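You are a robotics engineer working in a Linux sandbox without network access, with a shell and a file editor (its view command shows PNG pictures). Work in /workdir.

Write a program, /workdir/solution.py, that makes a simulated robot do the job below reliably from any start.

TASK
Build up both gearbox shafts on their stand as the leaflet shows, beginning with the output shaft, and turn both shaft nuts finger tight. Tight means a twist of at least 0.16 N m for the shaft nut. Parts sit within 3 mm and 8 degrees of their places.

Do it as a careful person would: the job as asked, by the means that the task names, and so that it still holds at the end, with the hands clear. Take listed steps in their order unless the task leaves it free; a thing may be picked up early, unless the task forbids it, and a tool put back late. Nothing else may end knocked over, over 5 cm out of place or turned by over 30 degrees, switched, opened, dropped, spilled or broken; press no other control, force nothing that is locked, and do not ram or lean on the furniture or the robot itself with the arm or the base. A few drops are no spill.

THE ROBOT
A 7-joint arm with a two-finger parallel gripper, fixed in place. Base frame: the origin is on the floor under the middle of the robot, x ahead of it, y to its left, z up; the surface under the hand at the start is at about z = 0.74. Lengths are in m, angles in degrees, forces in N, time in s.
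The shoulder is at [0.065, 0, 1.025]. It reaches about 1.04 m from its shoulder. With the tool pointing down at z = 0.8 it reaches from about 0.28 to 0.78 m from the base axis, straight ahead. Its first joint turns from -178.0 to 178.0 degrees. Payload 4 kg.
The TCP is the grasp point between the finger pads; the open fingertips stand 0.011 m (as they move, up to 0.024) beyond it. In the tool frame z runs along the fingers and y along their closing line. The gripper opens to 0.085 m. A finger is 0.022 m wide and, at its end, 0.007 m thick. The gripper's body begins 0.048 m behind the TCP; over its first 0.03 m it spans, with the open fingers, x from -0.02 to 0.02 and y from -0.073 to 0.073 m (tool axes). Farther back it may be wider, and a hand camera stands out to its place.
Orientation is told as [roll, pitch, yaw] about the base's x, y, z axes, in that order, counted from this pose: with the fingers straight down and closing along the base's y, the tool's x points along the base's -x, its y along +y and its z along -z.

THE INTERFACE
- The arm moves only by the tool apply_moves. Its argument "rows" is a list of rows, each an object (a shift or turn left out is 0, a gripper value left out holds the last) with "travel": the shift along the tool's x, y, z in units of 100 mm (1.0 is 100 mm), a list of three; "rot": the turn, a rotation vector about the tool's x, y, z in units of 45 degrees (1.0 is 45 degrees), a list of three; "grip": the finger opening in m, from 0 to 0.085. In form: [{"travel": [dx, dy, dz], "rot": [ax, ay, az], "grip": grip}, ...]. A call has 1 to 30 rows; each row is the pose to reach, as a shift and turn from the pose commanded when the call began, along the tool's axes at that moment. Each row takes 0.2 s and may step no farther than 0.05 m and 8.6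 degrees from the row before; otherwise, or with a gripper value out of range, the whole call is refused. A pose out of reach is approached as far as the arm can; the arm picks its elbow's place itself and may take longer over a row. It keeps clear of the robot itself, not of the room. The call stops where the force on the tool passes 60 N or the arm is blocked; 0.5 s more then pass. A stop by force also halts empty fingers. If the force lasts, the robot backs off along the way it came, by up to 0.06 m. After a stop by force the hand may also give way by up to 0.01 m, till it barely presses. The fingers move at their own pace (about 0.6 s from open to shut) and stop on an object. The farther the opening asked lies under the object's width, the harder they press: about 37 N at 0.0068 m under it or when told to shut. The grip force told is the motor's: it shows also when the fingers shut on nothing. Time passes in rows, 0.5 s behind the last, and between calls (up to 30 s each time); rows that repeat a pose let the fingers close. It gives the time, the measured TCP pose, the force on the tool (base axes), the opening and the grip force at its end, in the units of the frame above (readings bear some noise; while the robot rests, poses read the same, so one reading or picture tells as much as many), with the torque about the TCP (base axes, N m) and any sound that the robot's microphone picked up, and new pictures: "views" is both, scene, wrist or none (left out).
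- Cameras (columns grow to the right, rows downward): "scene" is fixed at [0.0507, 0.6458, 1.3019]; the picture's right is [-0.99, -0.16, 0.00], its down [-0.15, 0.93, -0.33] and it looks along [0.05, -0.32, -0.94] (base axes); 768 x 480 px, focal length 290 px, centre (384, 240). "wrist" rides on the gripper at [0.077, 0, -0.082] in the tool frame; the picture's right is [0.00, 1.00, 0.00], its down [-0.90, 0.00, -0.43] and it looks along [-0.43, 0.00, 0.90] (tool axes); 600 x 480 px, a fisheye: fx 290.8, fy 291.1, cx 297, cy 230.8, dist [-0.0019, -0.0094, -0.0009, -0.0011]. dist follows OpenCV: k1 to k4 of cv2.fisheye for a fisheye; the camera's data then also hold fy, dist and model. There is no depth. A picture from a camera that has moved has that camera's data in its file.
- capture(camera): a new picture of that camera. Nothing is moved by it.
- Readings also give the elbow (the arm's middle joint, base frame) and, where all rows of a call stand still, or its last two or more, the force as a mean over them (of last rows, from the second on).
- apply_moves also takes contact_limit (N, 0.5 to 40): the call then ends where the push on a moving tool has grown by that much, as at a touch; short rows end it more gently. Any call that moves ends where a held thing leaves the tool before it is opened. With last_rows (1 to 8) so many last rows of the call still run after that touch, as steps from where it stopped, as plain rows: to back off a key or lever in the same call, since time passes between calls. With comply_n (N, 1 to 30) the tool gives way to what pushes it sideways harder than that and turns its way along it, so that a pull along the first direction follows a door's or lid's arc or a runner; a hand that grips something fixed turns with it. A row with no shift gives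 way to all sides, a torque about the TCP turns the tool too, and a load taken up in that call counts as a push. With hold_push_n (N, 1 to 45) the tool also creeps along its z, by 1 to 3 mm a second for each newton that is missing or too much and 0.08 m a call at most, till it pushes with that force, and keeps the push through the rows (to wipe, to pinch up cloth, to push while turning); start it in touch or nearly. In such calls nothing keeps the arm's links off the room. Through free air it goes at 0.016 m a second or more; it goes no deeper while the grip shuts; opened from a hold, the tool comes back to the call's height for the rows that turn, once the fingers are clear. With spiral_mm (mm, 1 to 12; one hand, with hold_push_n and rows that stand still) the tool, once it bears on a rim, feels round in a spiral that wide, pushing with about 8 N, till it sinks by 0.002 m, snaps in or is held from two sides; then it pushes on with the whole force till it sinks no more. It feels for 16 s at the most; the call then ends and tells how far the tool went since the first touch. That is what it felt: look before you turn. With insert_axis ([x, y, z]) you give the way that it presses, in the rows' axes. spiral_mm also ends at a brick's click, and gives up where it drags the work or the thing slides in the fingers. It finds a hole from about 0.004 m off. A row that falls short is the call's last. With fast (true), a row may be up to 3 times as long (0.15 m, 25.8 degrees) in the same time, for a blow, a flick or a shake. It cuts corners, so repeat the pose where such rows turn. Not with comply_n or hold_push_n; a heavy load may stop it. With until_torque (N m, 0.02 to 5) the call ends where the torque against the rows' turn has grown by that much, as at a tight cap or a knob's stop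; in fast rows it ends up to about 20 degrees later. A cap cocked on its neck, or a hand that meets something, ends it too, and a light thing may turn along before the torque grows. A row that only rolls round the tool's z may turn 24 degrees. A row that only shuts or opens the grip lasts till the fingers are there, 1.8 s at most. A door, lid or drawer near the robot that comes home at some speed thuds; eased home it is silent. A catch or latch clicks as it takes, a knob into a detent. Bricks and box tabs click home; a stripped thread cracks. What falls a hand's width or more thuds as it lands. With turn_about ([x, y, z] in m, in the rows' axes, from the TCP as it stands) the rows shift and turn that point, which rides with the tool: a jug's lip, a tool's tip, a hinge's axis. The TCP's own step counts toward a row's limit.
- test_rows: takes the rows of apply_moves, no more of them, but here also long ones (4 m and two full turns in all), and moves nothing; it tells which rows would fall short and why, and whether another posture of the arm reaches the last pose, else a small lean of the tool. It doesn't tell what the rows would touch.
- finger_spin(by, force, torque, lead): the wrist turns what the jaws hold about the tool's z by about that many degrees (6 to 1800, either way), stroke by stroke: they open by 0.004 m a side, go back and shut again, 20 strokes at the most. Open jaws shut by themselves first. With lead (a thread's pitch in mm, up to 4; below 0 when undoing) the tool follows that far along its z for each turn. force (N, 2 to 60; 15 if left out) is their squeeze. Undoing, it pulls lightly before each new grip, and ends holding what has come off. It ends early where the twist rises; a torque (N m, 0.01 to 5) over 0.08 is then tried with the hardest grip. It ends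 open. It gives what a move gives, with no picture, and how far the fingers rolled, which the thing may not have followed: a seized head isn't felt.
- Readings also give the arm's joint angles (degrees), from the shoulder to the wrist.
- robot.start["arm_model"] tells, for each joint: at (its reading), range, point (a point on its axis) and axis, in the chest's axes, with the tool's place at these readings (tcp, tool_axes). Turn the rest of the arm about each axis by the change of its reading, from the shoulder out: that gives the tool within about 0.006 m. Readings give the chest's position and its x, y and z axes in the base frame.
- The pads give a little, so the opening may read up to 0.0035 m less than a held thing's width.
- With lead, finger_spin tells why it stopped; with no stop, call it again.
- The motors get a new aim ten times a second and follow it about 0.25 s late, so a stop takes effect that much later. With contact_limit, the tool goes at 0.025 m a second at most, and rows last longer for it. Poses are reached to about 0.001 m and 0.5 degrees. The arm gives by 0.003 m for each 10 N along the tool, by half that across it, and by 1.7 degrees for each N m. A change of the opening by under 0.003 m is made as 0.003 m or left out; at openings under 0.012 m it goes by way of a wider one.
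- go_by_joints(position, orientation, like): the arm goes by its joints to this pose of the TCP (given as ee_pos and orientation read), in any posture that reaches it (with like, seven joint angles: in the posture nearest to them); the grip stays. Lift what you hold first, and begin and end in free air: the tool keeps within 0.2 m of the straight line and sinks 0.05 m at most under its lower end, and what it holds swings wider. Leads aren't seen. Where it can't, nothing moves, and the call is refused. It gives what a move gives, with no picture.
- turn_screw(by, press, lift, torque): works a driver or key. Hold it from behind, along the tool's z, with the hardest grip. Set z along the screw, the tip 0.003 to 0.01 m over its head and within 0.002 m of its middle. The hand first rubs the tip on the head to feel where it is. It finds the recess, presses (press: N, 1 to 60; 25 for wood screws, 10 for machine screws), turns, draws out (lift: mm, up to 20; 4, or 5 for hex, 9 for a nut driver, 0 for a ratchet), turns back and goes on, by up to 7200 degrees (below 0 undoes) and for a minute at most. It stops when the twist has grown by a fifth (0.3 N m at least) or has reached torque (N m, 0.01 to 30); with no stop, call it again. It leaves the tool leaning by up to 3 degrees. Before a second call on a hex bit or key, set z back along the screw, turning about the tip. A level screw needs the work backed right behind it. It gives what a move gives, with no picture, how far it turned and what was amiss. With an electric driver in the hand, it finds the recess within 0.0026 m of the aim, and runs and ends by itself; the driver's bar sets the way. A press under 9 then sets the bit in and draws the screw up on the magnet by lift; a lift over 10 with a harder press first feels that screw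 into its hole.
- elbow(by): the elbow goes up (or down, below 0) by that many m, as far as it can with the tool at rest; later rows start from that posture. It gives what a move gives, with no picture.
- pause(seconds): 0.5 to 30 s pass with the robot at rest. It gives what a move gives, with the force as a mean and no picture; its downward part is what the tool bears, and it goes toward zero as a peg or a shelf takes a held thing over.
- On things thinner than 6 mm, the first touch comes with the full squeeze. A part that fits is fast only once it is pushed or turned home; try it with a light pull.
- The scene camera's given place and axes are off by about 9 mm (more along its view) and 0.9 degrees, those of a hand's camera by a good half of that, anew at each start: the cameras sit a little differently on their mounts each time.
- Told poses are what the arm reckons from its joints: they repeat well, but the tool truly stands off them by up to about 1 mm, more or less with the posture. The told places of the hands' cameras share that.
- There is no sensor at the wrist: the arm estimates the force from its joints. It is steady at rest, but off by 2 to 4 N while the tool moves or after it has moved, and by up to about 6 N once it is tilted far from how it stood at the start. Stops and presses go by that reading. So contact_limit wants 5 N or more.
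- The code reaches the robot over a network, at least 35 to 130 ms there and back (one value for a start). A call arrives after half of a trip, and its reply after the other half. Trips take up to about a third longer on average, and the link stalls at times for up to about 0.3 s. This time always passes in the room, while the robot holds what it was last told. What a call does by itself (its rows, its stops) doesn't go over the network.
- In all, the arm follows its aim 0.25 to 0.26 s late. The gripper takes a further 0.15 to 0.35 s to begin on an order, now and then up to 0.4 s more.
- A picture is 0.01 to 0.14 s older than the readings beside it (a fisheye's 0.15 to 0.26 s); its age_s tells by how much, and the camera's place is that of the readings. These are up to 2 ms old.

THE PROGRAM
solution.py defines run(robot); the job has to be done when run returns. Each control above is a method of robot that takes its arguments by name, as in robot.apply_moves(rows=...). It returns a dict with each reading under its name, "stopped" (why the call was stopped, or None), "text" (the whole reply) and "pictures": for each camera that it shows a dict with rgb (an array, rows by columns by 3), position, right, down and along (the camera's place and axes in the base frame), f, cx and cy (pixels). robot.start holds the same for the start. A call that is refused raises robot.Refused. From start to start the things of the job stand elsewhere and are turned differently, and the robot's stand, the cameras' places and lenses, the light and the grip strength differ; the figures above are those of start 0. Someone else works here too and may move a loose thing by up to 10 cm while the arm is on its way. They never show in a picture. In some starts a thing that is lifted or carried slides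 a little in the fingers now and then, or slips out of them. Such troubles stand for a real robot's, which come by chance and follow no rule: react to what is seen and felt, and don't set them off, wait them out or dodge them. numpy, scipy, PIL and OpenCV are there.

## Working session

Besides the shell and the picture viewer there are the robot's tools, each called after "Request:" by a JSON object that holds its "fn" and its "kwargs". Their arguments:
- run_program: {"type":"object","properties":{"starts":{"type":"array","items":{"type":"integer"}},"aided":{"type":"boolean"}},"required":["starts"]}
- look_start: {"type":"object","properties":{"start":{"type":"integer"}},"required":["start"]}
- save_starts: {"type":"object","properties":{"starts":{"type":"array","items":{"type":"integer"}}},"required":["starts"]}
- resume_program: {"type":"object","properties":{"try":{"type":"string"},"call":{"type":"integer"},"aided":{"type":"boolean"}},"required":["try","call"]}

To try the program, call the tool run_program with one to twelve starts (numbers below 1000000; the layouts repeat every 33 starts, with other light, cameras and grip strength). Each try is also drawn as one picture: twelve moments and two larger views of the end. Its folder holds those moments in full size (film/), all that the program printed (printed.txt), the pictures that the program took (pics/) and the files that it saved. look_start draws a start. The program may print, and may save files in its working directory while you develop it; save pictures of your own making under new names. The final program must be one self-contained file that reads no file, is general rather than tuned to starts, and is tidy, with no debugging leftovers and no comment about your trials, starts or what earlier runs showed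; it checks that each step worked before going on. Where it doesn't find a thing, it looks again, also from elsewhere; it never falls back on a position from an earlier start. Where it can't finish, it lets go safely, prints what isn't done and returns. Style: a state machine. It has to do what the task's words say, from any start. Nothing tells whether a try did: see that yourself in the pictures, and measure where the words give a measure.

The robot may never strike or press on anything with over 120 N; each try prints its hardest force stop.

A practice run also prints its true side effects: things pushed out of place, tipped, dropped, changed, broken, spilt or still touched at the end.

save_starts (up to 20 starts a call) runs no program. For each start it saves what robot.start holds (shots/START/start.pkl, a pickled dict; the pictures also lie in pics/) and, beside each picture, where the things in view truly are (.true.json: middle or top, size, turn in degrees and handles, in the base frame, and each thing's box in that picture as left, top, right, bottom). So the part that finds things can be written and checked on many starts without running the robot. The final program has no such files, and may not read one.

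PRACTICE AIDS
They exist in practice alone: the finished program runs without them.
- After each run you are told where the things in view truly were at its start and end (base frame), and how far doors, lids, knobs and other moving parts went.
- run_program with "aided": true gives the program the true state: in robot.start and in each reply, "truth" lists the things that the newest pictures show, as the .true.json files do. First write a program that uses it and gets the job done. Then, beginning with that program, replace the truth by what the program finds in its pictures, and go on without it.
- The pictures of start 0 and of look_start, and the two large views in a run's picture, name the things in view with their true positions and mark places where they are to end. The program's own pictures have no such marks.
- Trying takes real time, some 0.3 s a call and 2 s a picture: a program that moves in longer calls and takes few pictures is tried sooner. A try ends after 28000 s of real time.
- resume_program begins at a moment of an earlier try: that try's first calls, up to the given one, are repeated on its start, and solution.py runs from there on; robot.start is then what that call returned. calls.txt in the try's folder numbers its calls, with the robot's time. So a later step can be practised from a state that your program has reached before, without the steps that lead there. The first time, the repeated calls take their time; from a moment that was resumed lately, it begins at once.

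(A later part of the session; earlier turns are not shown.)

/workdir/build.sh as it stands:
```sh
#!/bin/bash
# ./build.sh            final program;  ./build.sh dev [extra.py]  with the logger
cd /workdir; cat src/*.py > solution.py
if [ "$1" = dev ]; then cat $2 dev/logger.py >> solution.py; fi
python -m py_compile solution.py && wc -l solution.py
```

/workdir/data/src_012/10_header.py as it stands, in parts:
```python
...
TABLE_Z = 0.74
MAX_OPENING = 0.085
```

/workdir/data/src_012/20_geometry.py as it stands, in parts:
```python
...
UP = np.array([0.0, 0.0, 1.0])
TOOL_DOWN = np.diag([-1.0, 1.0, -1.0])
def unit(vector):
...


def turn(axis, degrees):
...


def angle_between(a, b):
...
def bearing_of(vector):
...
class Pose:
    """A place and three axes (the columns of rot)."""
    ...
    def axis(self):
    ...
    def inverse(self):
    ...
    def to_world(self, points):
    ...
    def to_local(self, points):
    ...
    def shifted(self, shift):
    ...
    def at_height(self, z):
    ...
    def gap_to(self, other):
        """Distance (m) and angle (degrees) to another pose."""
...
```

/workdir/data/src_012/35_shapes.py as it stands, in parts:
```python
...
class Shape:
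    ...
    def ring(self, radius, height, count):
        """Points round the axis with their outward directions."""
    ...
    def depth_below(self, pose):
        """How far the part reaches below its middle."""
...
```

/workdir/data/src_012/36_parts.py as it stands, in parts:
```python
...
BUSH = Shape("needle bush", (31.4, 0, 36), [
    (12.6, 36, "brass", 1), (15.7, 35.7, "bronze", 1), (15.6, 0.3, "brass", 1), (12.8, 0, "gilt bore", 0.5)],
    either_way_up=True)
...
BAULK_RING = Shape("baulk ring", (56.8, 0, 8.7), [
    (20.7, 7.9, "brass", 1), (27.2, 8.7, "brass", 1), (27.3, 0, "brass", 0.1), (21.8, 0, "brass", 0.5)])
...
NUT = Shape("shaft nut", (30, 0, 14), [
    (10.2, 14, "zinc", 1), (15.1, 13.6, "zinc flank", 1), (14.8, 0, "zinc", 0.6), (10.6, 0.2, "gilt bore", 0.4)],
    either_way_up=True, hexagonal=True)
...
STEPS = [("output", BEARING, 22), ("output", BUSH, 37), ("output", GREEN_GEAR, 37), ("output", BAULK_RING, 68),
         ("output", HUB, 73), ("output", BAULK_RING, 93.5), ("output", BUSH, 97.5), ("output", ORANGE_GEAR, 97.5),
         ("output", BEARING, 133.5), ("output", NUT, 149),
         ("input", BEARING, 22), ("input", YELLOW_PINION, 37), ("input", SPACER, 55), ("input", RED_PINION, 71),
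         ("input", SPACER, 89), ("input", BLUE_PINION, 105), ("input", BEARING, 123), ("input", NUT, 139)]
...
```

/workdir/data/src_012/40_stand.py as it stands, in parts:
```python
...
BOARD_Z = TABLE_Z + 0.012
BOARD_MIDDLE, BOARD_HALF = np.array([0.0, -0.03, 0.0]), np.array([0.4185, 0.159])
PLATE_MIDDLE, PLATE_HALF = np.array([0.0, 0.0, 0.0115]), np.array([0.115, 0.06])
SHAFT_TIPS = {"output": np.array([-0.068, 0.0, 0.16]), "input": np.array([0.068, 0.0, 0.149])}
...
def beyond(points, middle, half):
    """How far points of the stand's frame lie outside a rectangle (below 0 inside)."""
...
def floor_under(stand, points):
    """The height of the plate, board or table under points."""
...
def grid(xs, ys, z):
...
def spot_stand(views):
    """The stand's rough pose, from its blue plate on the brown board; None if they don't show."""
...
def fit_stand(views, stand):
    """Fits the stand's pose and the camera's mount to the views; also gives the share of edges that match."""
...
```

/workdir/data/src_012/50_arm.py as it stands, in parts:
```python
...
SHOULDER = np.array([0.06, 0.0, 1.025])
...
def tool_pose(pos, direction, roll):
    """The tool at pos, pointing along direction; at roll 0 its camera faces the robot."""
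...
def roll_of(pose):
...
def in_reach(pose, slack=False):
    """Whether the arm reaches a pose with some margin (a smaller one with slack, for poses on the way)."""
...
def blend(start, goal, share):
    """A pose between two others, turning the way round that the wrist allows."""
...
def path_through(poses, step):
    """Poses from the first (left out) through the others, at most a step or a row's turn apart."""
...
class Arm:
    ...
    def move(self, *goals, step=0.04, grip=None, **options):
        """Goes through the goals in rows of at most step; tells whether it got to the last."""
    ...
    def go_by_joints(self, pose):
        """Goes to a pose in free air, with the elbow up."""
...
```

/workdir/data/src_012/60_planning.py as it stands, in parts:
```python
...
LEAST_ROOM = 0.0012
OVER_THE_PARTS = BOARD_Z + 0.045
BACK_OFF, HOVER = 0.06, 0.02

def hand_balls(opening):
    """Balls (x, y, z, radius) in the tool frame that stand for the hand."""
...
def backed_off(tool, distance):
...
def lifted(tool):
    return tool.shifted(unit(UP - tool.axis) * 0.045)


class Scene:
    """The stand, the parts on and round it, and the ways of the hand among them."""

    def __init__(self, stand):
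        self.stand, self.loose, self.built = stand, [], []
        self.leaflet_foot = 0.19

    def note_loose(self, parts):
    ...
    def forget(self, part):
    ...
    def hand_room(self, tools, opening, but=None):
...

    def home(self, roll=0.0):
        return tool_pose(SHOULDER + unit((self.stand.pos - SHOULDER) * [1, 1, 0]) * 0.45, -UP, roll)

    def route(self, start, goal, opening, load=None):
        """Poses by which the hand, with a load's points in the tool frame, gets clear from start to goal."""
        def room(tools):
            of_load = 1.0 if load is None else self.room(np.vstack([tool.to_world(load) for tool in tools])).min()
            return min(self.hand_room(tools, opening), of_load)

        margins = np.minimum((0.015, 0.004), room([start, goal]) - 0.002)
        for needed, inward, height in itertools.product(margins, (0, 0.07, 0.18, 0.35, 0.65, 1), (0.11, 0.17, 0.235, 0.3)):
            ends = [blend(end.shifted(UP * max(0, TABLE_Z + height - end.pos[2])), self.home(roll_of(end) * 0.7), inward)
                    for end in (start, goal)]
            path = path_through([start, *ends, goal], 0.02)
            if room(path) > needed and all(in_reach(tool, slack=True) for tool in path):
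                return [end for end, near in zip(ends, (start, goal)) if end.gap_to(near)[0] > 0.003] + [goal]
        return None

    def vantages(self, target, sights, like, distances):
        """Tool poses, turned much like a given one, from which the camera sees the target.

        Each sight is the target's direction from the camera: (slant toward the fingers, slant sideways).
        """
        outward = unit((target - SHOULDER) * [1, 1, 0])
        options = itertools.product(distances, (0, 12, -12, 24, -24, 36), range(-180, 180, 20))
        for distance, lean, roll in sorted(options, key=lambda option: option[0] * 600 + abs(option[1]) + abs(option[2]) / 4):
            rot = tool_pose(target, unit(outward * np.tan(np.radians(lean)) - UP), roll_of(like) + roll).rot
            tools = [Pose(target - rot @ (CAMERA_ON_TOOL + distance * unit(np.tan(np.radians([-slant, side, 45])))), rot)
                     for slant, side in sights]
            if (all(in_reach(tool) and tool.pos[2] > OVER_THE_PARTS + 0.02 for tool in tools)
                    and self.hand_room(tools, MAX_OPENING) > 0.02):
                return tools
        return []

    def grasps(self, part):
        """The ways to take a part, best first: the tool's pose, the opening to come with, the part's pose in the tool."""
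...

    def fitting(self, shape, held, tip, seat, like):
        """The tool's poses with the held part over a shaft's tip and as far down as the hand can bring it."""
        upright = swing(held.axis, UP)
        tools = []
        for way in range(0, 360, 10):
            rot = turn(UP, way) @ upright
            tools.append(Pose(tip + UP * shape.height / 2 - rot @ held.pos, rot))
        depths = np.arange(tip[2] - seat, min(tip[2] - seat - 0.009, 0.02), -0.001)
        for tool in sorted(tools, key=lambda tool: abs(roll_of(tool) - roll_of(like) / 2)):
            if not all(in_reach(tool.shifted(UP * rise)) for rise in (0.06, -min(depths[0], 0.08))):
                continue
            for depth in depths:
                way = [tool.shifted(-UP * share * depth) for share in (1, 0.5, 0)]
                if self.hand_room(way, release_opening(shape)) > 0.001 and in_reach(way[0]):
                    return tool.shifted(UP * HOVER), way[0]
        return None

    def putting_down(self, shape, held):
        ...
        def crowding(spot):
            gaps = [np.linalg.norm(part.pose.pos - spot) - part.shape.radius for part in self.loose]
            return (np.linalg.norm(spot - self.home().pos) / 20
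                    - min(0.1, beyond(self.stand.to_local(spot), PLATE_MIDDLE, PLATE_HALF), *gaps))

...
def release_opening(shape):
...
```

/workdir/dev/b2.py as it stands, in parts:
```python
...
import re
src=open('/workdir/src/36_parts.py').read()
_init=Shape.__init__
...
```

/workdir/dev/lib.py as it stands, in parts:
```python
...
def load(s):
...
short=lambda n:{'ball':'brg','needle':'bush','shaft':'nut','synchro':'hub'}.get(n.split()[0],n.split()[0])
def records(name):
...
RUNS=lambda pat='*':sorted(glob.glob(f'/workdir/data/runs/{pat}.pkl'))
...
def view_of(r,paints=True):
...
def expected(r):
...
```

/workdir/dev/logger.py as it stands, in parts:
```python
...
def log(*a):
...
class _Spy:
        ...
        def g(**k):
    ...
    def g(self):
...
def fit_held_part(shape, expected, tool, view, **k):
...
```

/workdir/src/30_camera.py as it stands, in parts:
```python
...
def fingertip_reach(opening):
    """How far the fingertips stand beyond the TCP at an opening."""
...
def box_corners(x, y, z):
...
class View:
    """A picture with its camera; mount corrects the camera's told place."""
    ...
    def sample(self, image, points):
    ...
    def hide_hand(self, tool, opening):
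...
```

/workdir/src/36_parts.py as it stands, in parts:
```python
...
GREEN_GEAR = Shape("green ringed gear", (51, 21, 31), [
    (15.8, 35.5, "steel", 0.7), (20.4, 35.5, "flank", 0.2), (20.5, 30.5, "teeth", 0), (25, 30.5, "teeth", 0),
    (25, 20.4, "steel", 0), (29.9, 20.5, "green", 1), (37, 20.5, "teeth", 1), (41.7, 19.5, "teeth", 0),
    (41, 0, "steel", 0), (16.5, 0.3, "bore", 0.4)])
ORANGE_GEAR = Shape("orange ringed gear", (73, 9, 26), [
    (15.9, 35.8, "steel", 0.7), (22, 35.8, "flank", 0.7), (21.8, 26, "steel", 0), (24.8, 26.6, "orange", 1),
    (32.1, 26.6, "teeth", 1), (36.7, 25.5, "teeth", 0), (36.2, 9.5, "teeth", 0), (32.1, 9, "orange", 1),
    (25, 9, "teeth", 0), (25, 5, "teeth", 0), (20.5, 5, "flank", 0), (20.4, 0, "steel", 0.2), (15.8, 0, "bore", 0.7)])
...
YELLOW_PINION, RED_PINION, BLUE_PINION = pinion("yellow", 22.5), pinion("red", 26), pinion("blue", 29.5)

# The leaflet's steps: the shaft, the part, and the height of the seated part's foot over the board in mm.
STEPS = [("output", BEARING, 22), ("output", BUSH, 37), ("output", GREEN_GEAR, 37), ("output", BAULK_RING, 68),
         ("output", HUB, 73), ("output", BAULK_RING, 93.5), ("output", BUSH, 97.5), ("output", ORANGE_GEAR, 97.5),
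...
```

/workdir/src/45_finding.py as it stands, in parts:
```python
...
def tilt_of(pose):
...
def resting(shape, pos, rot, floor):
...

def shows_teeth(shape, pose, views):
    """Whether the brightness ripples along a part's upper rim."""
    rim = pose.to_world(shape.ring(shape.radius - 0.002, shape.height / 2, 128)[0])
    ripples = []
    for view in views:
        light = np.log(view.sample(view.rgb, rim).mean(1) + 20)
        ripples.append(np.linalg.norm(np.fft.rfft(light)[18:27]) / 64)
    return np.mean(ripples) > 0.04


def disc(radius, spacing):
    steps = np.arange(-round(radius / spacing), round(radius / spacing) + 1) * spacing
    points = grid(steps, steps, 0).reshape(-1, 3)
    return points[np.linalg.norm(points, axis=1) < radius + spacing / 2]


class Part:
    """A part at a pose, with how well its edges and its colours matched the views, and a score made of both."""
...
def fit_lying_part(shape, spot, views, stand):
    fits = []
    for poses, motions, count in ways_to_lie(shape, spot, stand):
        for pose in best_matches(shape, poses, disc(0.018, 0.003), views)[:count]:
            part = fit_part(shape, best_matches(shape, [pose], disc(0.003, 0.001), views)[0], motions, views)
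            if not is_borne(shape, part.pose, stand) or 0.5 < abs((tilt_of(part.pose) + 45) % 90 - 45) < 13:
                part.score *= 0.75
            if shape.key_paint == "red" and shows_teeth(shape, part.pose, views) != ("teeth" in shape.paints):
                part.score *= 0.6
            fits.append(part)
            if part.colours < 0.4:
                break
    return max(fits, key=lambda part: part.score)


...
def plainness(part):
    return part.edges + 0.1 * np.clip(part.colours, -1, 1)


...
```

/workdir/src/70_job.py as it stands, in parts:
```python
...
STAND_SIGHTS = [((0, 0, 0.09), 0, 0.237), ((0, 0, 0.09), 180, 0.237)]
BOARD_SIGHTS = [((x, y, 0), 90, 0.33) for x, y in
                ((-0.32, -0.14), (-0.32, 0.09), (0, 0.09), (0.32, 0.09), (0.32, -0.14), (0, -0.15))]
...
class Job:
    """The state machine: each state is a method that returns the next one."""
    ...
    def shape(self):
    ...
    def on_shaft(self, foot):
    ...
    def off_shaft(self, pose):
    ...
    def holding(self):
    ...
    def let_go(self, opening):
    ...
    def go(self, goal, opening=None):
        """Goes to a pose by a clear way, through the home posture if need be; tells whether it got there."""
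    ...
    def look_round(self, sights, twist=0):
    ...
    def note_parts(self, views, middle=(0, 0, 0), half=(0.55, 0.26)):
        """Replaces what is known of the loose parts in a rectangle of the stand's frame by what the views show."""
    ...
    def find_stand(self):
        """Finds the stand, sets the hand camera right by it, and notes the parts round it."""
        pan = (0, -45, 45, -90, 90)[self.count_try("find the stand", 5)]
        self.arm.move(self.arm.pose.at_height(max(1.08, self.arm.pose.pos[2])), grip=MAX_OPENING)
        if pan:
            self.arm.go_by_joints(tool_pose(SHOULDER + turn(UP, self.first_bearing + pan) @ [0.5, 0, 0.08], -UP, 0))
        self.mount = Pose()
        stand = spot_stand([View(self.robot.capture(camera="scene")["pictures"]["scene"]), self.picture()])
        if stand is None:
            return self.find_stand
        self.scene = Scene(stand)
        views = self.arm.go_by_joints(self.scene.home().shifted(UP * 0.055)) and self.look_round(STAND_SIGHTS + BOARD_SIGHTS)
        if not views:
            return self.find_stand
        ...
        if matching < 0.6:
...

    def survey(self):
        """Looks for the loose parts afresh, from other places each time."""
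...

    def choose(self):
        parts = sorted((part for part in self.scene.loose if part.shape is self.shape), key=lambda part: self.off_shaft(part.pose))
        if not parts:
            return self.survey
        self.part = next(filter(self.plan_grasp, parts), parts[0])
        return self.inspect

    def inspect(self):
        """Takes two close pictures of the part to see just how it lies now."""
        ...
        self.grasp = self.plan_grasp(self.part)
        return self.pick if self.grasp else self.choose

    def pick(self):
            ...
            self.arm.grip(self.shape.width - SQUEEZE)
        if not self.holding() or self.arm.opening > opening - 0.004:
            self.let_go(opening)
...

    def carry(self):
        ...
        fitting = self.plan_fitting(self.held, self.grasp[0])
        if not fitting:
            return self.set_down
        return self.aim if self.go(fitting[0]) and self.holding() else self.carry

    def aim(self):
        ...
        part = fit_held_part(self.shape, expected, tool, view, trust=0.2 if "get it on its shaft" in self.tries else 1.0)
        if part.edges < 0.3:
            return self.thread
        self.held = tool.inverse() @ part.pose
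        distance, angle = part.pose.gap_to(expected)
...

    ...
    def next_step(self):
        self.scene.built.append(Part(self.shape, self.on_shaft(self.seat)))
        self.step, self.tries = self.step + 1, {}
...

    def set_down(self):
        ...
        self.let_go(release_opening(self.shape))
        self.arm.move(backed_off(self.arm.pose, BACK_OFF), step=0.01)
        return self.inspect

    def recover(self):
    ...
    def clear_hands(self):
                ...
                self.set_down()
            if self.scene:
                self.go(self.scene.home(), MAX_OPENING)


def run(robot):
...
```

```bash
cd /workdir && python - <<'E'
def sub(p,*pairs):
    s=open(p).read()
    for a,b in pairs:
        assert s.count(a)==1,(p,a,s.count(a)); s=s.replace(a,b)
    open(p,'w').write(s)
open('dev/sub.py','w').write('''def sub(p,*pairs):
    p='/workdir/'+p; s=open(p).read()
    for a,b in pairs:
        assert s.count(a)==1,(p,a,s.count(a)); s=s.replace(a,b)
    open(p,'w').write(s)
def between(p,a,b):
    s=open('/workdir/'+p).read(); i=s.index(a); return s[i:s.index(b,i)]
''')
exec(open('dev/sub.py').read())
sub('src/36_parts.py',('''
# The leaflet's steps''','''DOG_TEETH_SIDES = {GREEN_GEAR: 1, ORANGE_GEAR: -1}

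# The leaflet's steps'''))
f='src/45_finding.py'
sub(f,(between(f,'def shows_teeth','def disc'),'''def teeth_agree(shape, pose, views):
    """Whether teeth show where they should: they tell a gear's two sides apart, and the red pinion from a bearing."""
    side = np.sign(pose.axis[2])
    if shape in DOG_TEETH_SIDES and abs(pose.axis[2]) > 0.5:
        radius, depth, counts, toothed = 0.0245, 0.005, slice(29, 32), side == DOG_TEETH_SIDES[shape]
    elif shape.key_paint == "red":
        radius, depth, counts, toothed = 0.024, 0, slice(18, 27), shape is RED_PINION
    else:
        return True
    circle = pose.to_world(shape.ring(radius, side * (shape.height / 2 - depth), 128)[0])
    ripples = [np.fft.rfft(np.log(view.sample(view.rgb, circle).mean(1) + 20))[counts] / 64 for view in views]
    return toothed == (np.linalg.norm(ripples, axis=1).mean() > 0.04)


'''),('''            if shape.key_paint == "red" and shows_teeth(shape, part.pose, views) != ("teeth" in shape.paints):
                part.score *= 0.6''','''            if not teeth_agree(shape, part.pose, views):
                part.score *= 0.55'''),('np.clip(part.colours, -1, 1)','np.clip(part.colours, -3, 1)'))
f='src/60_planning.py'
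sub(f,(between(f,'    def route(','    def vantages'),'''    def route(self, start, goal, opening, load=None):
        """Poses by which the hand, with a load's points in the tool frame, gets clear from start to goal.

        A load is kept low over the board till something is in its way or it is beside the plate.
        """
        def room(tools):
            of_load = 1.0 if load is None else self.room(np.vstack([tool.to_world(load) for tool in tools])).min()
            return min(self.hand_room(tools, opening), of_load)

        def can_stay_low(tool):
            return load is not None and self.off_plate(tool.pos) > 0.04 and in_reach(tool) and room([tool]) > 0.008

        level = [tool.at_height(start.pos[2]) for tool in path_through([start, goal], 0.02)]
        low = [start, *itertools.takewhile(can_stay_low, level)][-1]
        margins = np.minimum((0.015, 0.004), room([low, goal]) - 0.002)
        for needed, inward, height in itertools.product(margins, (0, 0.07, 0.18, 0.35, 0.65, 1), (0.11, 0.17, 0.2, 0.235, 0.3)):
            ends = [blend(end.shifted(UP * max(0, TABLE_Z + height - end.pos[2])), self.home(roll_of(end) * 0.7), inward)
                    for end in (low, goal)]
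            path, stops = path_through([low, *ends, goal], 0.02), [start, low, *ends, goal]
            if room(path) > needed and all(in_reach(tool, slack=True) for tool in path):
                return [stop for last, stop in zip(stops, stops[1:-1])
                        if min(stop.gap_to(last)[0], stop.gap_to(goal)[0]) > 0.003] + [goal]
        return None

'''),('''    def home(self''','''    def off_plate(self, place):
        return beyond(self.stand.to_local(place), PLATE_MIDDLE, PLATE_HALF)

    def home(self'''),('''            return (np.linalg.norm(spot - self.home().pos) / 20
                    - min(0.1, beyond(self.stand.to_local(spot), PLATE_MIDDLE, PLATE_HALF), *gaps))''','''            return np.linalg.norm(spot - self.home().pos) / 20 - min(0.1, self.off_plate(spot), *gaps)'''),
('unit(UP - tool.axis) * 0.045','unit(UP - tool.axis) * 0.05'))
E
cat dev/a7.py; grep -n "^ 0 find_stand" data/runs/013_start19.log; cat > dev/d8.py <<'E'
exec(open('/workdir/dev/lib.py').read())
from multiprocessing import Pool
def one(f):
    R=records(f); S=[r for r in R if r['state']=='find_stand']; out=[]
    raw=[]; fh=open(f,'rb')
    for _ in S: raw.append(pickle.load(fh))
    for k in range(0,len(S),9):
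        V=[]
        for r in S[k+1:k+9]:
            p=dict(r['pic']); p['rgb']=cv2.imdecode(p['rgb'],1); v=View(p); v.hide_hand(r['tool'],r['opening']); V.append(v)
        rough=Pose(*raw[k+1]['stand']); st,m,q=fit_stand(V,rough)
        out.append('%s rough %.0f %.1f err %.1f %.1f m %.2f'%(R[0]['run'],rough.gap_to(R[-1]['stand'])[0]*1e3,rough.gap_to(R[-1]['stand'])[1],st.gap_to(R[-1]['stand'])[0]*1e3,st.gap_to(R[-1]['stand'])[1],q))
    return '\n'.join(out)
with Pool(4) as p: print('\n'.join(p.map(one,RUNS(sys.argv[1]))))
E
nproc; python dev/d8.py '01*'
```

```text
exec(open('/workdir/dev/lib.py').read())
F=pickle.load(open('/workdir/data/found.pkl','rb'))
for s,(p,R,L) in F.items():
    st=Pose(p,R); sc=Scene(st); sc.note_loose([Part(SH[n],Pose(p,R)) for n,p,R in L]); t0=time.time()
    sc.leaflet_foot=max([.19]+[st.to_local(c.pose.pos)[1]+c.shape.radius+.005 for c in sc.loose])
    cur=sc.home()
    for shaft,sh,seat in STEPS:
        part=[c for c in sc.loose if c.shape is sh][0]; tip=st.to_world(SHAFT_TIPS[shaft]); seat=BOARD_Z+seat/1000; t=time.time(); fit=None; n=0
        for tool,op,held in sc.grasps(part):
            fit=sc.fitting(sh,held,tip,seat,tool); n+=1
            if fit or n>20: break
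        tag='%d %-6s %s r%.2f tilt %.0f'%(s,short(sh.name),st.to_local(part.pose.pos)[:2].round(2),np.hypot(*(part.pose.pos-SHOULDER)[:2]),tilt_of(part.pose))
        if not fit: print(tag,'NO PLAN',n)
        else:
            va=sc.vantages(part.pose.pos,[(22,-20),(8,20)],tool,(.17,.22,.28))
            pre=backed_off(tool,BACK_OFF)
            r=[bool(va) and sc.route(cur,va[0],.085),bool(va) and sc.route(va[1],pre,op)]
        sc.loose.remove(part)
        if fit:
            r.append(sc.route(lifted(tool),fit[0],sh.width,held.to_world(sh.hull[::5])))
            if not r[-1]:
                for inward,height in itertools.product((0,.15,.35),(.235,.3)):
                    ends = [blend(end.shifted(UP * max(0, TABLE_Z + height - end.pos[2])), sc.home(roll_of(end) * 0.7), inward) for end in (lifted(tool),fit[0])]
                    path=path_through([lifted(tool),*ends,fit[0]],.02); print(inward,height,max(posture(p)[0] for p in path),sc.hand_room(path,sh.width),sc.room(np.vstack([(p@held).to_world(sh.hull) for p in path])).min())
            v2=sc.vantages(tip*[1,1,0]+UP*(seat+sh.height),[(36,0)],fit[0],(.17,.21,.25,.3))
            r.append(bool(v2) and sc.route(fit[0],v2[0],.085))
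            sk=angle_between(held.axis,-UP)
            if abs(held.to_world(UP*sh.band.mean())[0])>.001 or not all(r): print(tag,held.to_world(UP*sh.band.mean())[0].round(4),held.axis[0].round(2),'skew %.0f lean %.0f roll %.0f>%.0f grip %.1f op %.0f fall %.0f'%(sk,angle_between(tool.axis,-UP),roll_of(tool),roll_of(fit[0]),grip_length(sh,held)*1e3,(op-sh.width)*1e3,((fit[1]@held).pos[2]-sh.height/2-seat)*1e3),[len(x) if x else x for x in r],'%.1fs'%(time.time()-t)); 
            cur=v2[0] if v2 else fit[0]
        sc.built.append(Part(sh,Pose(tip*[1,1,0]+UP*(seat+sh.height/2))))
    print(s,'time',round(time.time()-t0,1))
2: 0 find_stand ball b t44 j3 -16 missing 18 -> find_stand
5: 0 find_stand ball b t86 j3 -16 missing 18 -> find_stand
8: 0 find_stand ball b t131 j3 -14 missing 0 -> choose
2
011_0 rough 17 0.4 err 0.0 0.0 m 0.87
011_1 rough 9 1.1 err 0.0 0.0 m 0.87
011_21 rough 4 1.4 err 0.0 0.0 m 0.88
011_30 rough 4 2.4 err 0.0 0.0 m 0.86
012_10 rough 5 0.2 err 0.0 0.0 m 0.86
012_11 rough 8 1.3 err 0.0 0.0 m 0.86
012_12 rough 16 0.9 err 0.0 0.0 m 0.87
012_13 rough 10 1.8 err 0.0 0.0 m 0.87
012_2 rough 16 2.1 err 0.0 0.0 m 0.88
012_3 rough 7 1.7 err 0.0 0.0 m 0.86
012_4 rough 8 1.0 err 0.0 0.0 m 0.86
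012_5 rough 20 2.0 err 0.0 0.0 m 0.86
012_6 rough 3 1.7 err 0.0 0.0 m 0.84
012_7 rough 11 0.2 err 0.0 0.0 m 0.87
012_8 rough 21 0.7 err 0.0 0.0 m 0.85
012_9 rough 11 1.6 err 0.0 0.0 m 0.85
013_14 rough 22 1.6 err 0.0 0.0 m 0.84
013_15 rough 10 1.6 err 0.0 0.0 m 0.86
013_16 rough 11 0.1 err 0.0 0.0 m 0.86
013_17 rough 10 1.0 err 0.0 0.0 m 0.84
013_18 rough 14 1.0 err 0.0 0.0 m 0.85
013_19 rough 39 1.3 err 83.3 0.1 m 0.27
013_19 rough 39 1.3 err 82.8 0.1 m 0.27
013_19 rough 30 5.3 err 0.0 0.0 m 0.84
013_20 rough 8 1.8 err 0.0 0.0 m 0.87
013_21 rough 4 1.4 err 0.0 0.0 m 0.88
013_22 rough 10 0.0 err 0.0 0.0 m 0.89
013_23 rough 3 1.8 err 0.0 0.0 m 0.87
```

```bash
cd /workdir && sed -i "s/rough=Pose(\*raw\[k+1\]\['stand'\]);/rough=spot_stand(V);/; s/Pool(4)/Pool(2)/" dev/d8.py && time python dev/d8.py '01*' | awk '{printf "%s %s/%s %s %s | ", $1,$3,$4,$6,$9}'
```

```text
011_0 3/0.4 0.0 0.87 | 011_1 2/1.1 0.0 0.87 | 011_21 4/1.4 0.0 0.88 | 011_30 8/1.6 0.0 0.86 | 012_10 5/0.2 0.0 0.86 | 012_11 2/1.3 0.0 0.85 | 012_12 3/0.9 0.0 0.87 | 012_13 1/1.8 0.0 0.87 | 012_2 2/1.9 0.0 0.87 | 012_3 7/1.7 0.0 0.86 | 012_4 3/1.0 0.0 0.86 | 012_5 4/2.0 0.0 0.86 | 012_6 7/1.7 0.0 0.84 | 012_7 1/0.2 0.0 0.87 | 012_8 15/0.7 0.0 0.85 | 012_9 4/1.6 0.0 0.85 | 013_14 3/2.4 0.0 0.84 | 013_15 7/2.4 0.0 0.86 | 013_16 1/0.1 0.0 0.87 | 013_17 4/1.0 0.0 0.84 | 013_18 8/1.0 0.0 0.85 | 013_19 11/1.3 0.3 0.85 | 013_19 11/1.3 0.1 0.84 | 013_19 11/1.3 0.0 0.84 | 013_20 2/1.8 0.0 0.87 | 013_21 4/1.4 0.0 0.88 | 013_22 4/0.0 0.0 0.89 | 013_23 3/1.8 0.0 0.87 | 
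real	0m9.258s
user	0m17.664s
sys	0m0.487s
```

```bash
cd /workdir && python - <<'E'
exec(open('dev/sub.py').read())
f='src/60_planning.py'
sub(f,('''    def __init__(self, stand):
        self.stand, self.loose, self.built = stand, [], []
        self.leaflet_foot = 0.19
''','''    def __init__(self, stand, steps_done):
        self.stand, self.loose, self.leaflet_foot = stand, [], 0.19
        self.built = [self.seated(step) for step in range(steps_done)]

    def seated(self, step):
        """A step's part at its place."""
        shaft, shape, foot = STEPS[step]
        return Part(shape, Pose(self.stand.to_world(SHAFT_TIPS[shaft])).at_height(BOARD_Z + foot / 1000 + shape.height / 2))
'''),('''    def fitting(self''','''    def shove(self, part):
        """The shut hand's poses before and after it shoves a hemmed-in part to where there is more room."""
        def room_at(shift):
            return self.room(part.pose.pos + shift + np.outer([0.01, 0.04], UP), but=part).sum()

        floor = floor_under(self.stand, part.pose.pos)
        ways = sorted((turn(UP, way) @ self.stand.rot[:, 0] for way in range(0, 360, 15)), key=lambda way: -room_at(SHOVE * way))
        ways = [way for way in ways if room_at(SHOVE * way) > room_at(0)
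                and self.room(part.pose.to_world(part.shape.hull) + SHOVE * way / 2 + UP * 0.002, but=part).min() > -0.002]
        leans = [(lean, way) for lean in (20, 40, 55) for way in range(0, 360, 45)]
        for way, (lean, side), roll in itertools.product(ways, leans, range(0, 360, 45)):
            rot = turn(turn(UP, side) @ self.stand.rot[:, 0], lean) @ turn(UP, roll) @ self.stand.rot @ TOOL_DOWN
            tips = box_corners((-0.011, 0.011), (-0.007, 0.007), [fingertip_reach(0)]) @ rot.T
            touch = Pose(part.pose.pos - tips.mean(0) - way * (part.shape.radius + 0.007), rot)
            touch = touch.at_height(floor + 0.003 - tips[:, 2].min())
            before, after = touch.shifted(-way * 0.018), touch.shifted(way * SHOVE)
            way_in, way_out = [before.shifted(UP * 0.04), before], [touch, after, after.shifted(UP * 0.04)]
            if (all(map(in_reach, way_in + way_out))
                    and min(self.hand_room(way_in, 0), self.hand_room(way_out, 0, but=part)) > LEAST_ROOM):
                return before, after
        return None

    def fitting(self'''),('BACK_OFF, HOVER = 0.06, 0.02','BACK_OFF, HOVER, SHOVE = 0.06, 0.02, 0.035'))
E
cat > dev/d9.py <<'E'
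exec(open('/workdir/dev/lib.py').read())
from multiprocessing import Pool
st=records(sys.argv[1])[-1]['stand']; step=int(sys.argv[2]); sh=STEPS[step][1]
sc=Scene(st,step)
def one(xy):
    p=st.to_world([*xy,0]); part=Part(sh,resting(sh,p,st.rot@turn(UP,17),float(floor_under(st,p)))); sc.loose=[]
    if sc.room(part.pose.to_world(sh.hull)+UP*.002).min()<-.0005: return '#'
    sc.loose=[part]
    for tool,op,held in itertools.islice(sc.grasps(part),1):
        return '.' if sc.route(sc.home(),backed_off(tool,BACK_OFF),op) else 'r'
    s=sc.shove(part)
    if not s: return 'X'
    if not sc.route(sc.home(),s[0].shifted(UP*.04),0): return 'R'
    return '>7^\\<Lv/'[int(round(bearing_of((s[1].pos-s[0].pos)@st.rot)/45))%8]
xs=np.arange(-.105,.11,.015); t=time.time()
with Pool(2) as P:
    for y in np.arange(.055,-.06,-.0157): print(' '.join(P.map(one,[(x,y) for x in xs],1)))
print(time.time()-t)
E
python dev/d9.py 013_start19 17
```

```text
R 7 X X X / X . . X < R R . .
R 7 # # X X X . X X X # # \ .
7 # # # # X X X X X # # # # .
# # # # # # X X X # # # # # #
# # # # # # X X X # # # # # #
. # # # # X R R . X # # # # .
. . # # . R . . . . . # # . .
. . . . . . . . . . . . . . .
123.27238368988037
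```

```bash
cd /workdir && python - <<'E'
exec(open('dev/sub.py').read())
f='src/60_planning.py'
sub(f,(between(f,'    def shove(','    def fitting('),'''    def dragging(self, part):
        """The poses between which the shut hand, with its tip in the bore, drags a hemmed-in part to more room."""
        def room_at(shift):
            return self.room(part.pose.pos + shift + np.outer([0.01, 0.04], UP), but=part).mean()

        def is_free(shift):
            hull = part.pose.to_world(part.shape.hull) + UP * 0.002
            return min(self.room(hull + shift * share, but=part).min() for share in (0.25, 0.5, 1)) > -0.003

        shifts = filter(is_free, (turn(UP, way) @ self.stand.rot[:, 0] * DRAG for way in range(0, 360, 15)))
        shifts = sorted(shifts, key=lambda shift: 0.2 * shift @ self.stand.rot[:, 1] - room_at(shift))[:5]
        top = part.pose.pos + UP * (part.shape.depth_below(part.pose) - 0.003)
        for lean, side, roll in itertools.product((30, 45, 58, 68), range(0, 360, 15), range(0, 360, 30)):
            rot = self.stand.rot @ turn(UP, side) @ turn([1, 0, 0], lean) @ turn(UP, roll) @ TOOL_DOWN
            tips = box_corners((-0.011, 0.011), (-0.007, 0.007), [fingertip_reach(0)]) @ rot.T
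            tool = Pose(top - tips[tips[:, 2] < tips[:, 2].min() + 0.001].mean(0), rot)
            if rot[2, 0] > 0.2 and self.can_touch(tool, part):
                for shift in shifts:
                    if all(self.can_touch(tool.shifted(shift * share), part) for share in (0.5, 1)):
                        return tool, tool.shifted(shift)
        return None

    def can_touch(self, tool, part):
        way = [tool, tool.shifted(UP * 0.012), backed_off(tool.shifted(UP * 0.012), BACK_OFF)]
        return all(map(in_reach, way)) and self.hand_room(way, 0, but=part) > LEAST_ROOM

'''),('BACK_OFF, HOVER, SHOVE = 0.06, 0.02, 0.035','BACK_OFF, HOVER, DRAG = 0.06, 0.02, 0.04'))
E
sed -i 's/sc.shove(part)/sc.dragging(part)/; s/s\[0\].shifted(UP\*.04)/backed_off(s[0].shifted(UP*.012),BACK_OFF)/' dev/d9.py; python dev/d9.py 013_start19 17
```

```text
< 7 X X X X X . . X X 7 > . .
< X # # X X X . X X X # # > .
X # # # # X X X X X # # # # .
# # # # # # X X X # # # # # #
# # # # # # X X R # # # # # #
. # # # # X R R . R # # # # .
. . # # . R . . . . . # # . .
. . . . . . . . . . . . . . .
83.90379738807678
```

```bash
cd /workdir && cat > dev/e1.py <<'E'
exec(open('/workdir/dev/lib.py').read())
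st=records('013_start19')[-1]['stand']; sh=NUT; sc=Scene(st,17); print(st.to_local(SHOULDER))
B=hand_balls(0)
for xy in ((.015,.008),(0,.008),(0,.055),(-.045,.055)):
    p=st.to_world([*xy,0]); part=Part(sh,resting(sh,p,st.rot@turn(UP,17),float(floor_under(st,p))))
    top = part.pose.pos + UP * (part.shape.depth_below(part.pose) - 0.003); out=[]
    for lean, side, roll in itertools.product((0,15,30, 45, 58, 68,78), range(0, 360, 15), range(0, 360, 15)):
        rot = st.rot @ turn(UP, side) @ turn([1, 0, 0], lean) @ turn(UP, roll) @ TOOL_DOWN
        tips = box_corners((-0.011, 0.011), (-0.007, 0.007), [fingertip_reach(0)]) @ rot.T
        tool = Pose(top - tips[tips[:, 2] < tips[:, 2].min() + 0.001].mean(0), rot)
        r=sc.room(tool.to_world(B[:,:3]))-B[:,3]
        out.append((round(r.min()*1e3,1),lean,side,roll,bool(in_reach(tool)),B[r.argmin()].round(3).tolist(),round(rot[2,0],2)))
    out.sort(reverse=True); print(xy); [print('  ',o) for o in out[:2]+[o for o in out if o[4]][:4]]
E
python dev/e1.py
```

```text
[ 0.0708 -0.5542  0.273 ]
(0.015, 0.008)
   (np.float64(10.3), 58, 0, 180, False, [0.007, -0.018, -0.031, 0.017], np.float64(-0.0))
   (np.float64(10.3), 58, 0, 0, False, [-0.007, 0.018, -0.031, 0.017], np.float64(0.0))
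   (np.float64(6.7), 58, 345, 180, True, [-0.042, 0.0, -0.1, 0.033], np.float64(-0.0))
   (np.float64(6.2), 58, 345, 195, True, [0.011, 0.007, 0.025, 0.0], np.float64(0.22))
   (np.float64(6.2), 58, 345, 15, True, [-0.011, -0.007, 0.025, 0.0], np.float64(-0.22))
   (np.float64(6.0), 58, 345, 0, True, [0.08, 0.0, -0.102, 0.032], np.float64(0.0))
(0, 0.008)
   (np.float64(9.8), 68, 15, 255, False, [0.007, 0.018, -0.031, 0.017], np.float64(0.9))
   (np.float64(9.7), 58, 0, 195, False, [0.0, 0.05, -0.072, 0.024], np.float64(0.22))
   (np.float64(2.9), 58, 345, 195, True, [-0.007, -0.018, -0.031, 0.017], np.float64(0.22))
   (np.float64(2.9), 58, 345, 15, True, [0.007, 0.018, -0.031, 0.017], np.float64(-0.22))
   (np.float64(1.9), 58, 30, 180, True, [0.0, 0.05, -0.072, 0.024], np.float64(-0.0))
   (np.float64(0.4), 58, 30, 0, True, [-0.042, 0.0, -0.1, 0.033], np.float64(0.0))
(0, 0.055)
   (np.float64(11.0), 58, 120, 180, False, [0.011, 0.007, 0.025, 0.0], np.float64(-0.0))
   (np.float64(11.0), 58, 120, 0, False, [-0.011, -0.007, 0.025, 0.0], np.float64(0.0))
   (np.float64(11.0), 15, 195, 345, True, [-0.011, -0.007, 0.025, 0.0], np.float64(0.07))
   (np.float64(11.0), 15, 195, 165, True, [0.011, 0.007, 0.025, 0.0], np.float64(-0.07))
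   (np.float64(11.0), 15, 180, 180, True, [0.011, 0.007, 0.025, 0.0], np.float64(-0.0))
   (np.float64(11.0), 15, 180, 0, True, [-0.011, -0.007, 0.025, 0.0], np.float64(0.0))
(-0.045, 0.055)
   (np.float64(10.1), 45, 225, 345, False, [-0.007, 0.018, -0.031, 0.017], np.float64(0.18))
   (np.float64(10.1), 45, 225, 165, False, [0.007, -0.018, -0.031, 0.017], np.float64(-0.18))
   (np.float64(1.8), 30, 120, 135, True, [-0.011, -0.007, 0.025, 0.0], np.float64(-0.35))
   (np.float64(1.5), 30, 135, 120, True, [-0.011, -0.007, 0.025, 0.0], np.float64(-0.43))
   (np.float64(1.2), 30, 120, 105, True, [-0.042, 0.0, -0.1, 0.033], np.float64(-0.48))
   (np.float64(1.0), 30, 120, 90, True, [-0.011, 0.013, 0.01, 0.0], np.float64(-0.5))
```

```bash
cd /workdir && cat > dev/e2.py <<'E'
exec(open('/workdir/dev/lib.py').read())
from multiprocessing import Pool
st=records(sys.argv[1])[-1]['stand']; step=int(sys.argv[2]); sh=STEPS[step][1]; sc=Scene(st,step)
def dragging(self, part):
    def room_at(shift):
        return self.room(part.pose.pos + shift + np.outer([0.01, 0.04], UP), but=part).mean()
    def is_free(shift):
        hull = part.pose.to_world(part.shape.hull) + UP * 0.002
        return min(self.room(hull + shift * share, but=part).min() for share in (0.25, 0.5, 1)) > -0.003
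    def ok(tool):
        way = [tool, tool.shifted(UP * 0.012), backed_off(tool.shifted(UP * 0.012), BACK_OFF)]
        return all(map(in_reach, way)) and self.hand_room(way, MAX_OPENING, but=part) > LEAST_ROOM
    shifts = filter(is_free, (turn(UP, way) @ self.stand.rot[:, 0] * DRAG for way in range(0, 360, 15)))
    shifts = sorted(shifts, key=lambda shift: 0.2 * shift @ self.stand.rot[:, 1] - room_at(shift))[:5]
    top = part.pose.pos + UP * (part.shape.depth_below(part.pose) - 0.003)
    for lean, side, roll in itertools.product((25,15,35), range(0, 360, 30), range(0, 360, 15)):
        rot = self.stand.rot @ turn(turn(UP,side)[:,0], lean) @ turn(UP, roll) @ TOOL_DOWN
        tips = box_corners((-0.011, 0.011), (0.0435, 0.0495), [fingertip_reach(.085)]) @ rot.T
        tool = Pose(top - tips[tips[:, 2] < tips[:, 2].min() + 0.001].mean(0), rot)
        if ok(tool):
            for shift in shifts:
                if all(ok(tool.shifted(shift * share)) for share in (0.5, 1)):
                    return tool, tool.shifted(shift)
def one(xy):
    p=st.to_world([*xy,0]); part=Part(sh,resting(sh,p,st.rot@turn(UP,17),float(floor_under(st,p)))); sc.loose=[]
    if sc.room(part.pose.to_world(sh.hull)+UP*.002).min()<-.0005: return '#'
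    sc.loose=[part]
    s=dragging(sc,part)
    if not s: return 'X'
    if not sc.route(sc.home(),backed_off(s[0].shifted(UP*.012),BACK_OFF),0.085): return 'R'
    return '>7^\\<Lv/'[int(round(bearing_of((s[1].pos-s[0].pos)@st.rot)/45))%8]
xs=np.arange(-.105,.11,.015); t=time.time()
with Pool(2) as P:
    for y in np.arange(.055,-.06,-.0157): print(' '.join(P.map(one,[(x,y) for x in xs],1)))
print(time.time()-t)
E
python dev/e2.py 013_start19 17
```

```text
< X X X > 7 7 7 7 7 7 < > > >
X X # # X X 7 7 7 \ X # # > >
X # # # # X X 7 ^ X # # # # >
# # # # # # X X X # # # # # #
# # # # # # X v v # # # # # #
X # # # # X X v v v # # # # v
v X # # X X v v v v v # # v R
v v v v v L L v v v v v R R R
12.637054920196533
```

```bash
cd /workdir && python - <<'E'
exec(open('dev/sub.py').read())
f='src/60_planning.py'
sub(f,(between(f,'    def dragging(','    def fitting('),'''    def dragging(self, part):
        """The poses by which the open hand sets a fingertip in a hemmed-in part's bore and drags it to more room."""
        def crowding(way):
            place = part.pose.pos + way * DRAG
            if self.room(part.pose.to_world(part.shape.hull) + way * DRAG / 2 + UP * 0.002, but=part).min() < -0.002:
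                return np.inf
            off_board = beyond(self.stand.to_local(place), BOARD_MIDDLE, BOARD_HALF)
            return max(off_board, -0.05) - self.room(place + np.outer([0.03, 0.07], UP), but=part).sum()

        ways = sorted((turn(UP, way) @ self.stand.rot[:, 0] for way in range(0, 360, 30)), key=crowding)[:4]
        finger = box_corners((-0.011, 0.011), np.add(MAX_OPENING / 2, (0.001, 0.007)), [fingertip_reach(MAX_OPENING)])
        top = part.pose.pos + UP * (part.shape.depth_below(part.pose) - 0.003)
        for lean, way, side, roll in itertools.product((25, 35, 15, 50), ways, range(0, 360, 30), range(0, 360, 15)):
            rot = turn(turn(UP, side) @ way, lean) @ turn(UP, roll) @ self.stand.rot @ TOOL_DOWN
            if rot[2, 1] < 0.1:
                corners = finger @ rot.T
                tool = Pose(top + way * part.shape.bore / 2 - corners[corners[:, 2] < corners[:, 2].min() + 0.002].mean(0), rot)
                poses = [tool.shifted(way * DRAG * share + UP * rise) for share, rise in ((0, 0.012), (0, 0), (1, 0), (1, 0.012))]
                poses = [backed_off(poses[0], BACK_OFF), *poses, backed_off(poses[-1], BACK_OFF)]
                if all(map(in_reach, poses)) and self.hand_room(poses, MAX_OPENING, but=part) > LEAST_ROOM:
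                    return poses
        return None

'''))
E
cat > dev/e2.py <<'E'
exec(open('/workdir/dev/lib.py').read())
from multiprocessing import Pool
st=records(sys.argv[1])[-1]['stand']; step=int(sys.argv[2]); sh=STEPS[step][1]; sc=Scene(st,step)
def one(xy):
    p=st.to_world([*xy,0]); part=Part(sh,resting(sh,p,st.rot@turn(UP,17),float(floor_under(st,p)))); sc.loose=[]
    if sc.room(part.pose.to_world(sh.hull)+UP*.002).min()<-.0005: return '#'
    sc.loose=[part]
    for tool,op,held in itertools.islice(sc.grasps(part),1) if sys.argv[3:] else ():
        return '.' if sc.route(sc.home(),backed_off(tool,BACK_OFF),op) else 'r'
    s=sc.dragging(part)
    if not s: return 'X'
    if not sc.route(sc.home(),s[0],0.085) or not sc.route(s[-1],sc.home(),0.085): return 'R'
    return '>7^\\<Lv/'[int(round(bearing_of((s[3].pos-s[2].pos)@st.rot)/45))%8]
xs=np.arange(-.105,.11,.015); t=time.time()
with Pool(2) as P:
    for y in np.arange(.055,-.06,-.0157): print(' '.join(P.map(one,[(x,y) for x in xs],1)))
print(time.time()-t)
E
python dev/e2.py 013_start19 17; sed -i 's/if rot\[2, 1\] < 0.1:/if rot[2, 1] < 0.3:/' src/60_planning.py;  python dev/e2.py 013_start19 17 g
```

```text
\ X X 7 7 7 7 7 ^ \ \ \ 7 7 7
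\ X # # X 7 7 ^ 7 \ 7 # # 7 7
X # # # # X X ^ ^ \ # # # # 7
# # # # # # X X X # # # # # #
# # # # # # X X v # # # # # #
X # # # # X / v v L # # # # /
L X # # X / / v v L L # # / /
L L v v / / / v v L L v v / /
24.73489999771118
\ \ X 7 7 7 7 . . \ \ \ 7 . .
\ X # # X 7 7 . 7 \ ^ # # 7 .
\ # # # # X 7 ^ ^ \ # # # # .
# # # # # # X 7 X # # # # # #
# # # # # # X v v # # # # # #
. # # # # X / v . L # # # # .
. . # # . / . . . . . # # . .
. . . . . . . . . . . . . . .
96.80262684822083
```

```bash
cd /workdir && python - <<'E'
exec(open('dev/sub.py').read())
f='src/60_planning.py'
sub(f,(between(f,'            if rot[2, 1] < 0.3','        return None\n\n    def fitting'),'''            corners = finger @ rot.T
            tool = Pose(top + way * part.shape.bore / 2 - corners[corners[:, 2] < corners[:, 2].min() + 0.002].mean(0), rot)
            poses = [tool.shifted(way * DRAG * share + UP * rise) for share, rise in ((0, 0.012), (0, 0), (1, 0), (1, 0.012))]
            poses = [backed_off(poses[0], BACK_OFF), *poses, backed_off(poses[-1], BACK_OFF)]
            if all(map(in_reach, poses)) and self.hand_room(poses, MAX_OPENING, but=part) > LEAST_ROOM:
                return poses
'''))
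f='src/70_job.py'
sub(f,(between(f,'        self.scene = Scene(stand)','    def survey'),'''        self.scene = Scene(stand, self.step)
        views = self.arm.go_by_joints(self.scene.home().shifted(UP * 0.055)) and self.look_round(STAND_SIGHTS + BOARD_SIGHTS)
        if not views:
            return self.find_stand
        stand, self.mount, matching = fit_stand(views, spot_stand(views) or stand)
        if matching < 0.55:
            return self.find_stand
        self.scene = Scene(stand, self.step)
        self.note_parts(views)
        return self.choose

'''),
(between(f,'    def choose','    def inspect'),'''    def choose(self):
        parts = [part for part in self.scene.loose if part.shape is self.shape]
        self.part = min(parts, key=lambda part: self.off_shaft(part.pose), default=None)
        return self.inspect if self.part else self.survey

'''),
('''        return self.pick if self.grasp else self.choose
''','''        return self.pick if self.grasp else self.drag

    def drag(self):
        """Draws a part that the jaws can't get round to where there is more room."""
        poses = self.scene.dragging(self.part)
        if not poses or not self.go(poses[0], MAX_OPENING) or not self.arm.move(poses[1]):
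            self.scene.forget(self.part)
            return self.choose
        self.arm.move(poses[2], step=0.002, contact_limit=6)
        self.arm.move(poses[3].at_height(self.arm.pose.pos[2] - 0.0015), step=0.005, contact_limit=18)
        self.part.pose = self.part.pose.shifted((self.arm.pose.pos - poses[2].pos) * [1, 1, 0])
        raised = self.arm.pose.at_height(poses[1].pos[2])
        self.arm.move(raised, backed_off(raised, BACK_OFF), step=0.01)
        return self.inspect
'''),
('''        if not self.holding() or self.arm.opening > opening - 0.004:''','''        if not self.held or not self.shape.width < self.arm.opening + 0.004 < opening:'''),
('''        if not fitting:
            return self.set_down
''','''        if not fitting or self.tries.get("seat it", 0) >= 2 + 2 * (self.tries.get("set it down", -1) + 1):
            return self.set_down
'''),
('''        if part.edges < 0.3:
            return self.thread
''','''        if not teeth_agree(self.shape, part.pose, [view]) and "set it down" not in self.tries:
            return self.set_down
        if part.edges < 0.3:
            return self.thread
'''),
('''self.scene.built.append(Part(self.shape, self.on_shaft(self.seat)))''','''self.scene.built.append(self.scene.seated(self.step))'''),
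('''        self.arm.move(backed_off(self.arm.pose, BACK_OFF), step=0.01)
        return self.inspect
''','''        self.arm.move(backed_off(self.arm.pose, BACK_OFF), step=0.01)
        return self.find_stand if self.tries.get("get it on its shaft", 0) else self.inspect
'''),
('''        self.arm.move(self.arm.pose.at_height(max(1.08, self.arm.pose.pos[2])), grip=MAX_OPENING)
''','''        if self.scene:
            self.go(self.scene.home(), MAX_OPENING)
        self.arm.move(self.arm.pose.at_height(max(1.08, self.arm.pose.pos[2])), grip=MAX_OPENING)
'''))
sub('dev/logger.py',("'shove'","'drag'"))
E
cat > dev/e3.py <<'E'
exec(open('/workdir/dev/lib.py').read())
import collections
C=collections.Counter()
for f in RUNS(sys.argv[1]):
    R=records(f)
    for r in R:
        sh=STEPS[r['step']][1]
        if r['state']=='aim' and (sh in DOG_TEETH_SIDES or sh.key_paint=='red'):
            v=view_of(r); p=fit_held_part(sh,expected(r),r['tool'],v,1.0); a=bool(teeth_agree(sh,p.pose,[v])); C[short(sh.name),a]+=1
            if not a: print(r['run'],r['step'],round(p.edges,2))
print(C)
E
python dev/e3.py '01[123]*'
cat > dev/topple.py <<'E'


# ======== practice only: lays each part on its side (gears: also upside down) before its step, to try out the recovery
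_rng = None; _done = set(); _pick = Job.pick
def _topple(self):
    global _rng
    if self.step in _done or self.shape in (BAULK_RING, BUSH): return _pick(self)
    _rng = _rng or np.random.default_rng(int(abs(self.scene.stand.pos[0]) * 1e7)); _done.add(self.step); sc = self.scene; shape = self.shape
    flip = shape in DOG_TEETH_SIDES and _rng.random() < 0.6
    G = [g for g in itertools.islice(sc.grasps(self.part), 600) if 40 < angle_between(g[2].axis, -UP) < 100]
    if not G: return _pick(self)
    self.grasp = max(G, key=lambda g: round(angle_between(g[2].axis, -UP))) if flip else G[0]
    nxt = _pick(self)
    if not self.holding(): return nxt
    held = self.held
    leans = sorted((TOOL_DOWN @ turn([0, 1, 0], lean) for lean in range(-70, 71, 1)), key=lambda rot: (rot @ held.axis)[2] if flip else abs((rot @ held.axis)[2]))[:12]
    spots = [s for s in _rng.permutation(sc.stand.to_world(grid(np.linspace(-0.36, 0.36, 25), np.linspace(-0.12, 0.08, 6), 0)).reshape(-1, 3))
             if min(sc.off_plate(s), *[np.linalg.norm(p.pose.pos - s) - p.shape.radius for p in sc.loose], 1) > shape.radius + (.03 if flip else .01)][:25]
    for lean, spot, roll in itertools.product(leans, spots, _rng.permutation(np.arange(-150, 151, 30))):
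        rot = tool_pose(spot, -UP, roll).rot @ TOOL_DOWN @ lean
        tool = resting(shape, spot, rot @ held.rot, BOARD_Z + 0.001) @ held.inverse()
        way = [tool, tool.shifted(UP * 0.04), backed_off(tool, BACK_OFF)]
        if all(map(in_reach, way)) and sc.hand_room(way, release_opening(shape)) > 0.001 and self.go(way[1]):
            self.arm.move(tool, step=0.005, contact_limit=8); log('   * toppled', shape.name, flip, sc.stand.to_local(spot), round(tilt_of(tool @ held)))
            self.let_go(release_opening(shape)); self.arm.move(backed_off(self.arm.pose, BACK_OFF), step=0.01)
            return self.survey
        if not self.holding(): break
    return nxt
Job.pick = _topple
E
./build.sh dev dev/topple.py
```

```text
012_13 8 0.62
013_15 7 0.36
013_15 7 0.41
013_15 7 0.36
013_15 7 0.34
013_15 7 0.34
013_15 7 0.35
013_20 7 0.31
Counter({('brg', True): 99, ('green', True): 23, ('orange', True): 22, ('red', True): 19, ('orange', False): 7, ('brg', False): 1})
1534 solution.py
```

```bash
cd /workdir && ./build.sh dev dev/topple.py && grep -n "def drag\|def teeth_agree\|def seated" src/*.py && ls runs | tail -3
```

```text
1534 solution.py
src/45_finding.py:83:def teeth_agree(shape, pose, views):
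src/60_planning.py:39:    def seated(self, step):
src/60_planning.py:150:    def dragging(self, part):
src/70_job.py:224:    def drag(self):
013_start23
014_start24
014_start25
```

```bash
cd /workdir && python - <<'E'
exec(open('dev/sub.py').read())
sub('src/70_job.py',('''        if not teeth_agree(self.shape, part.pose, [view]) and "set it down" not in self.tries:
''','''        if self.shape in DOG_TEETH_SIDES and part.edges < 0.5 and not teeth_agree(self.shape, part.pose, [view]):
'''))
E
./build.sh dev dev/topple.py
```

```text
1534 solution.py
```

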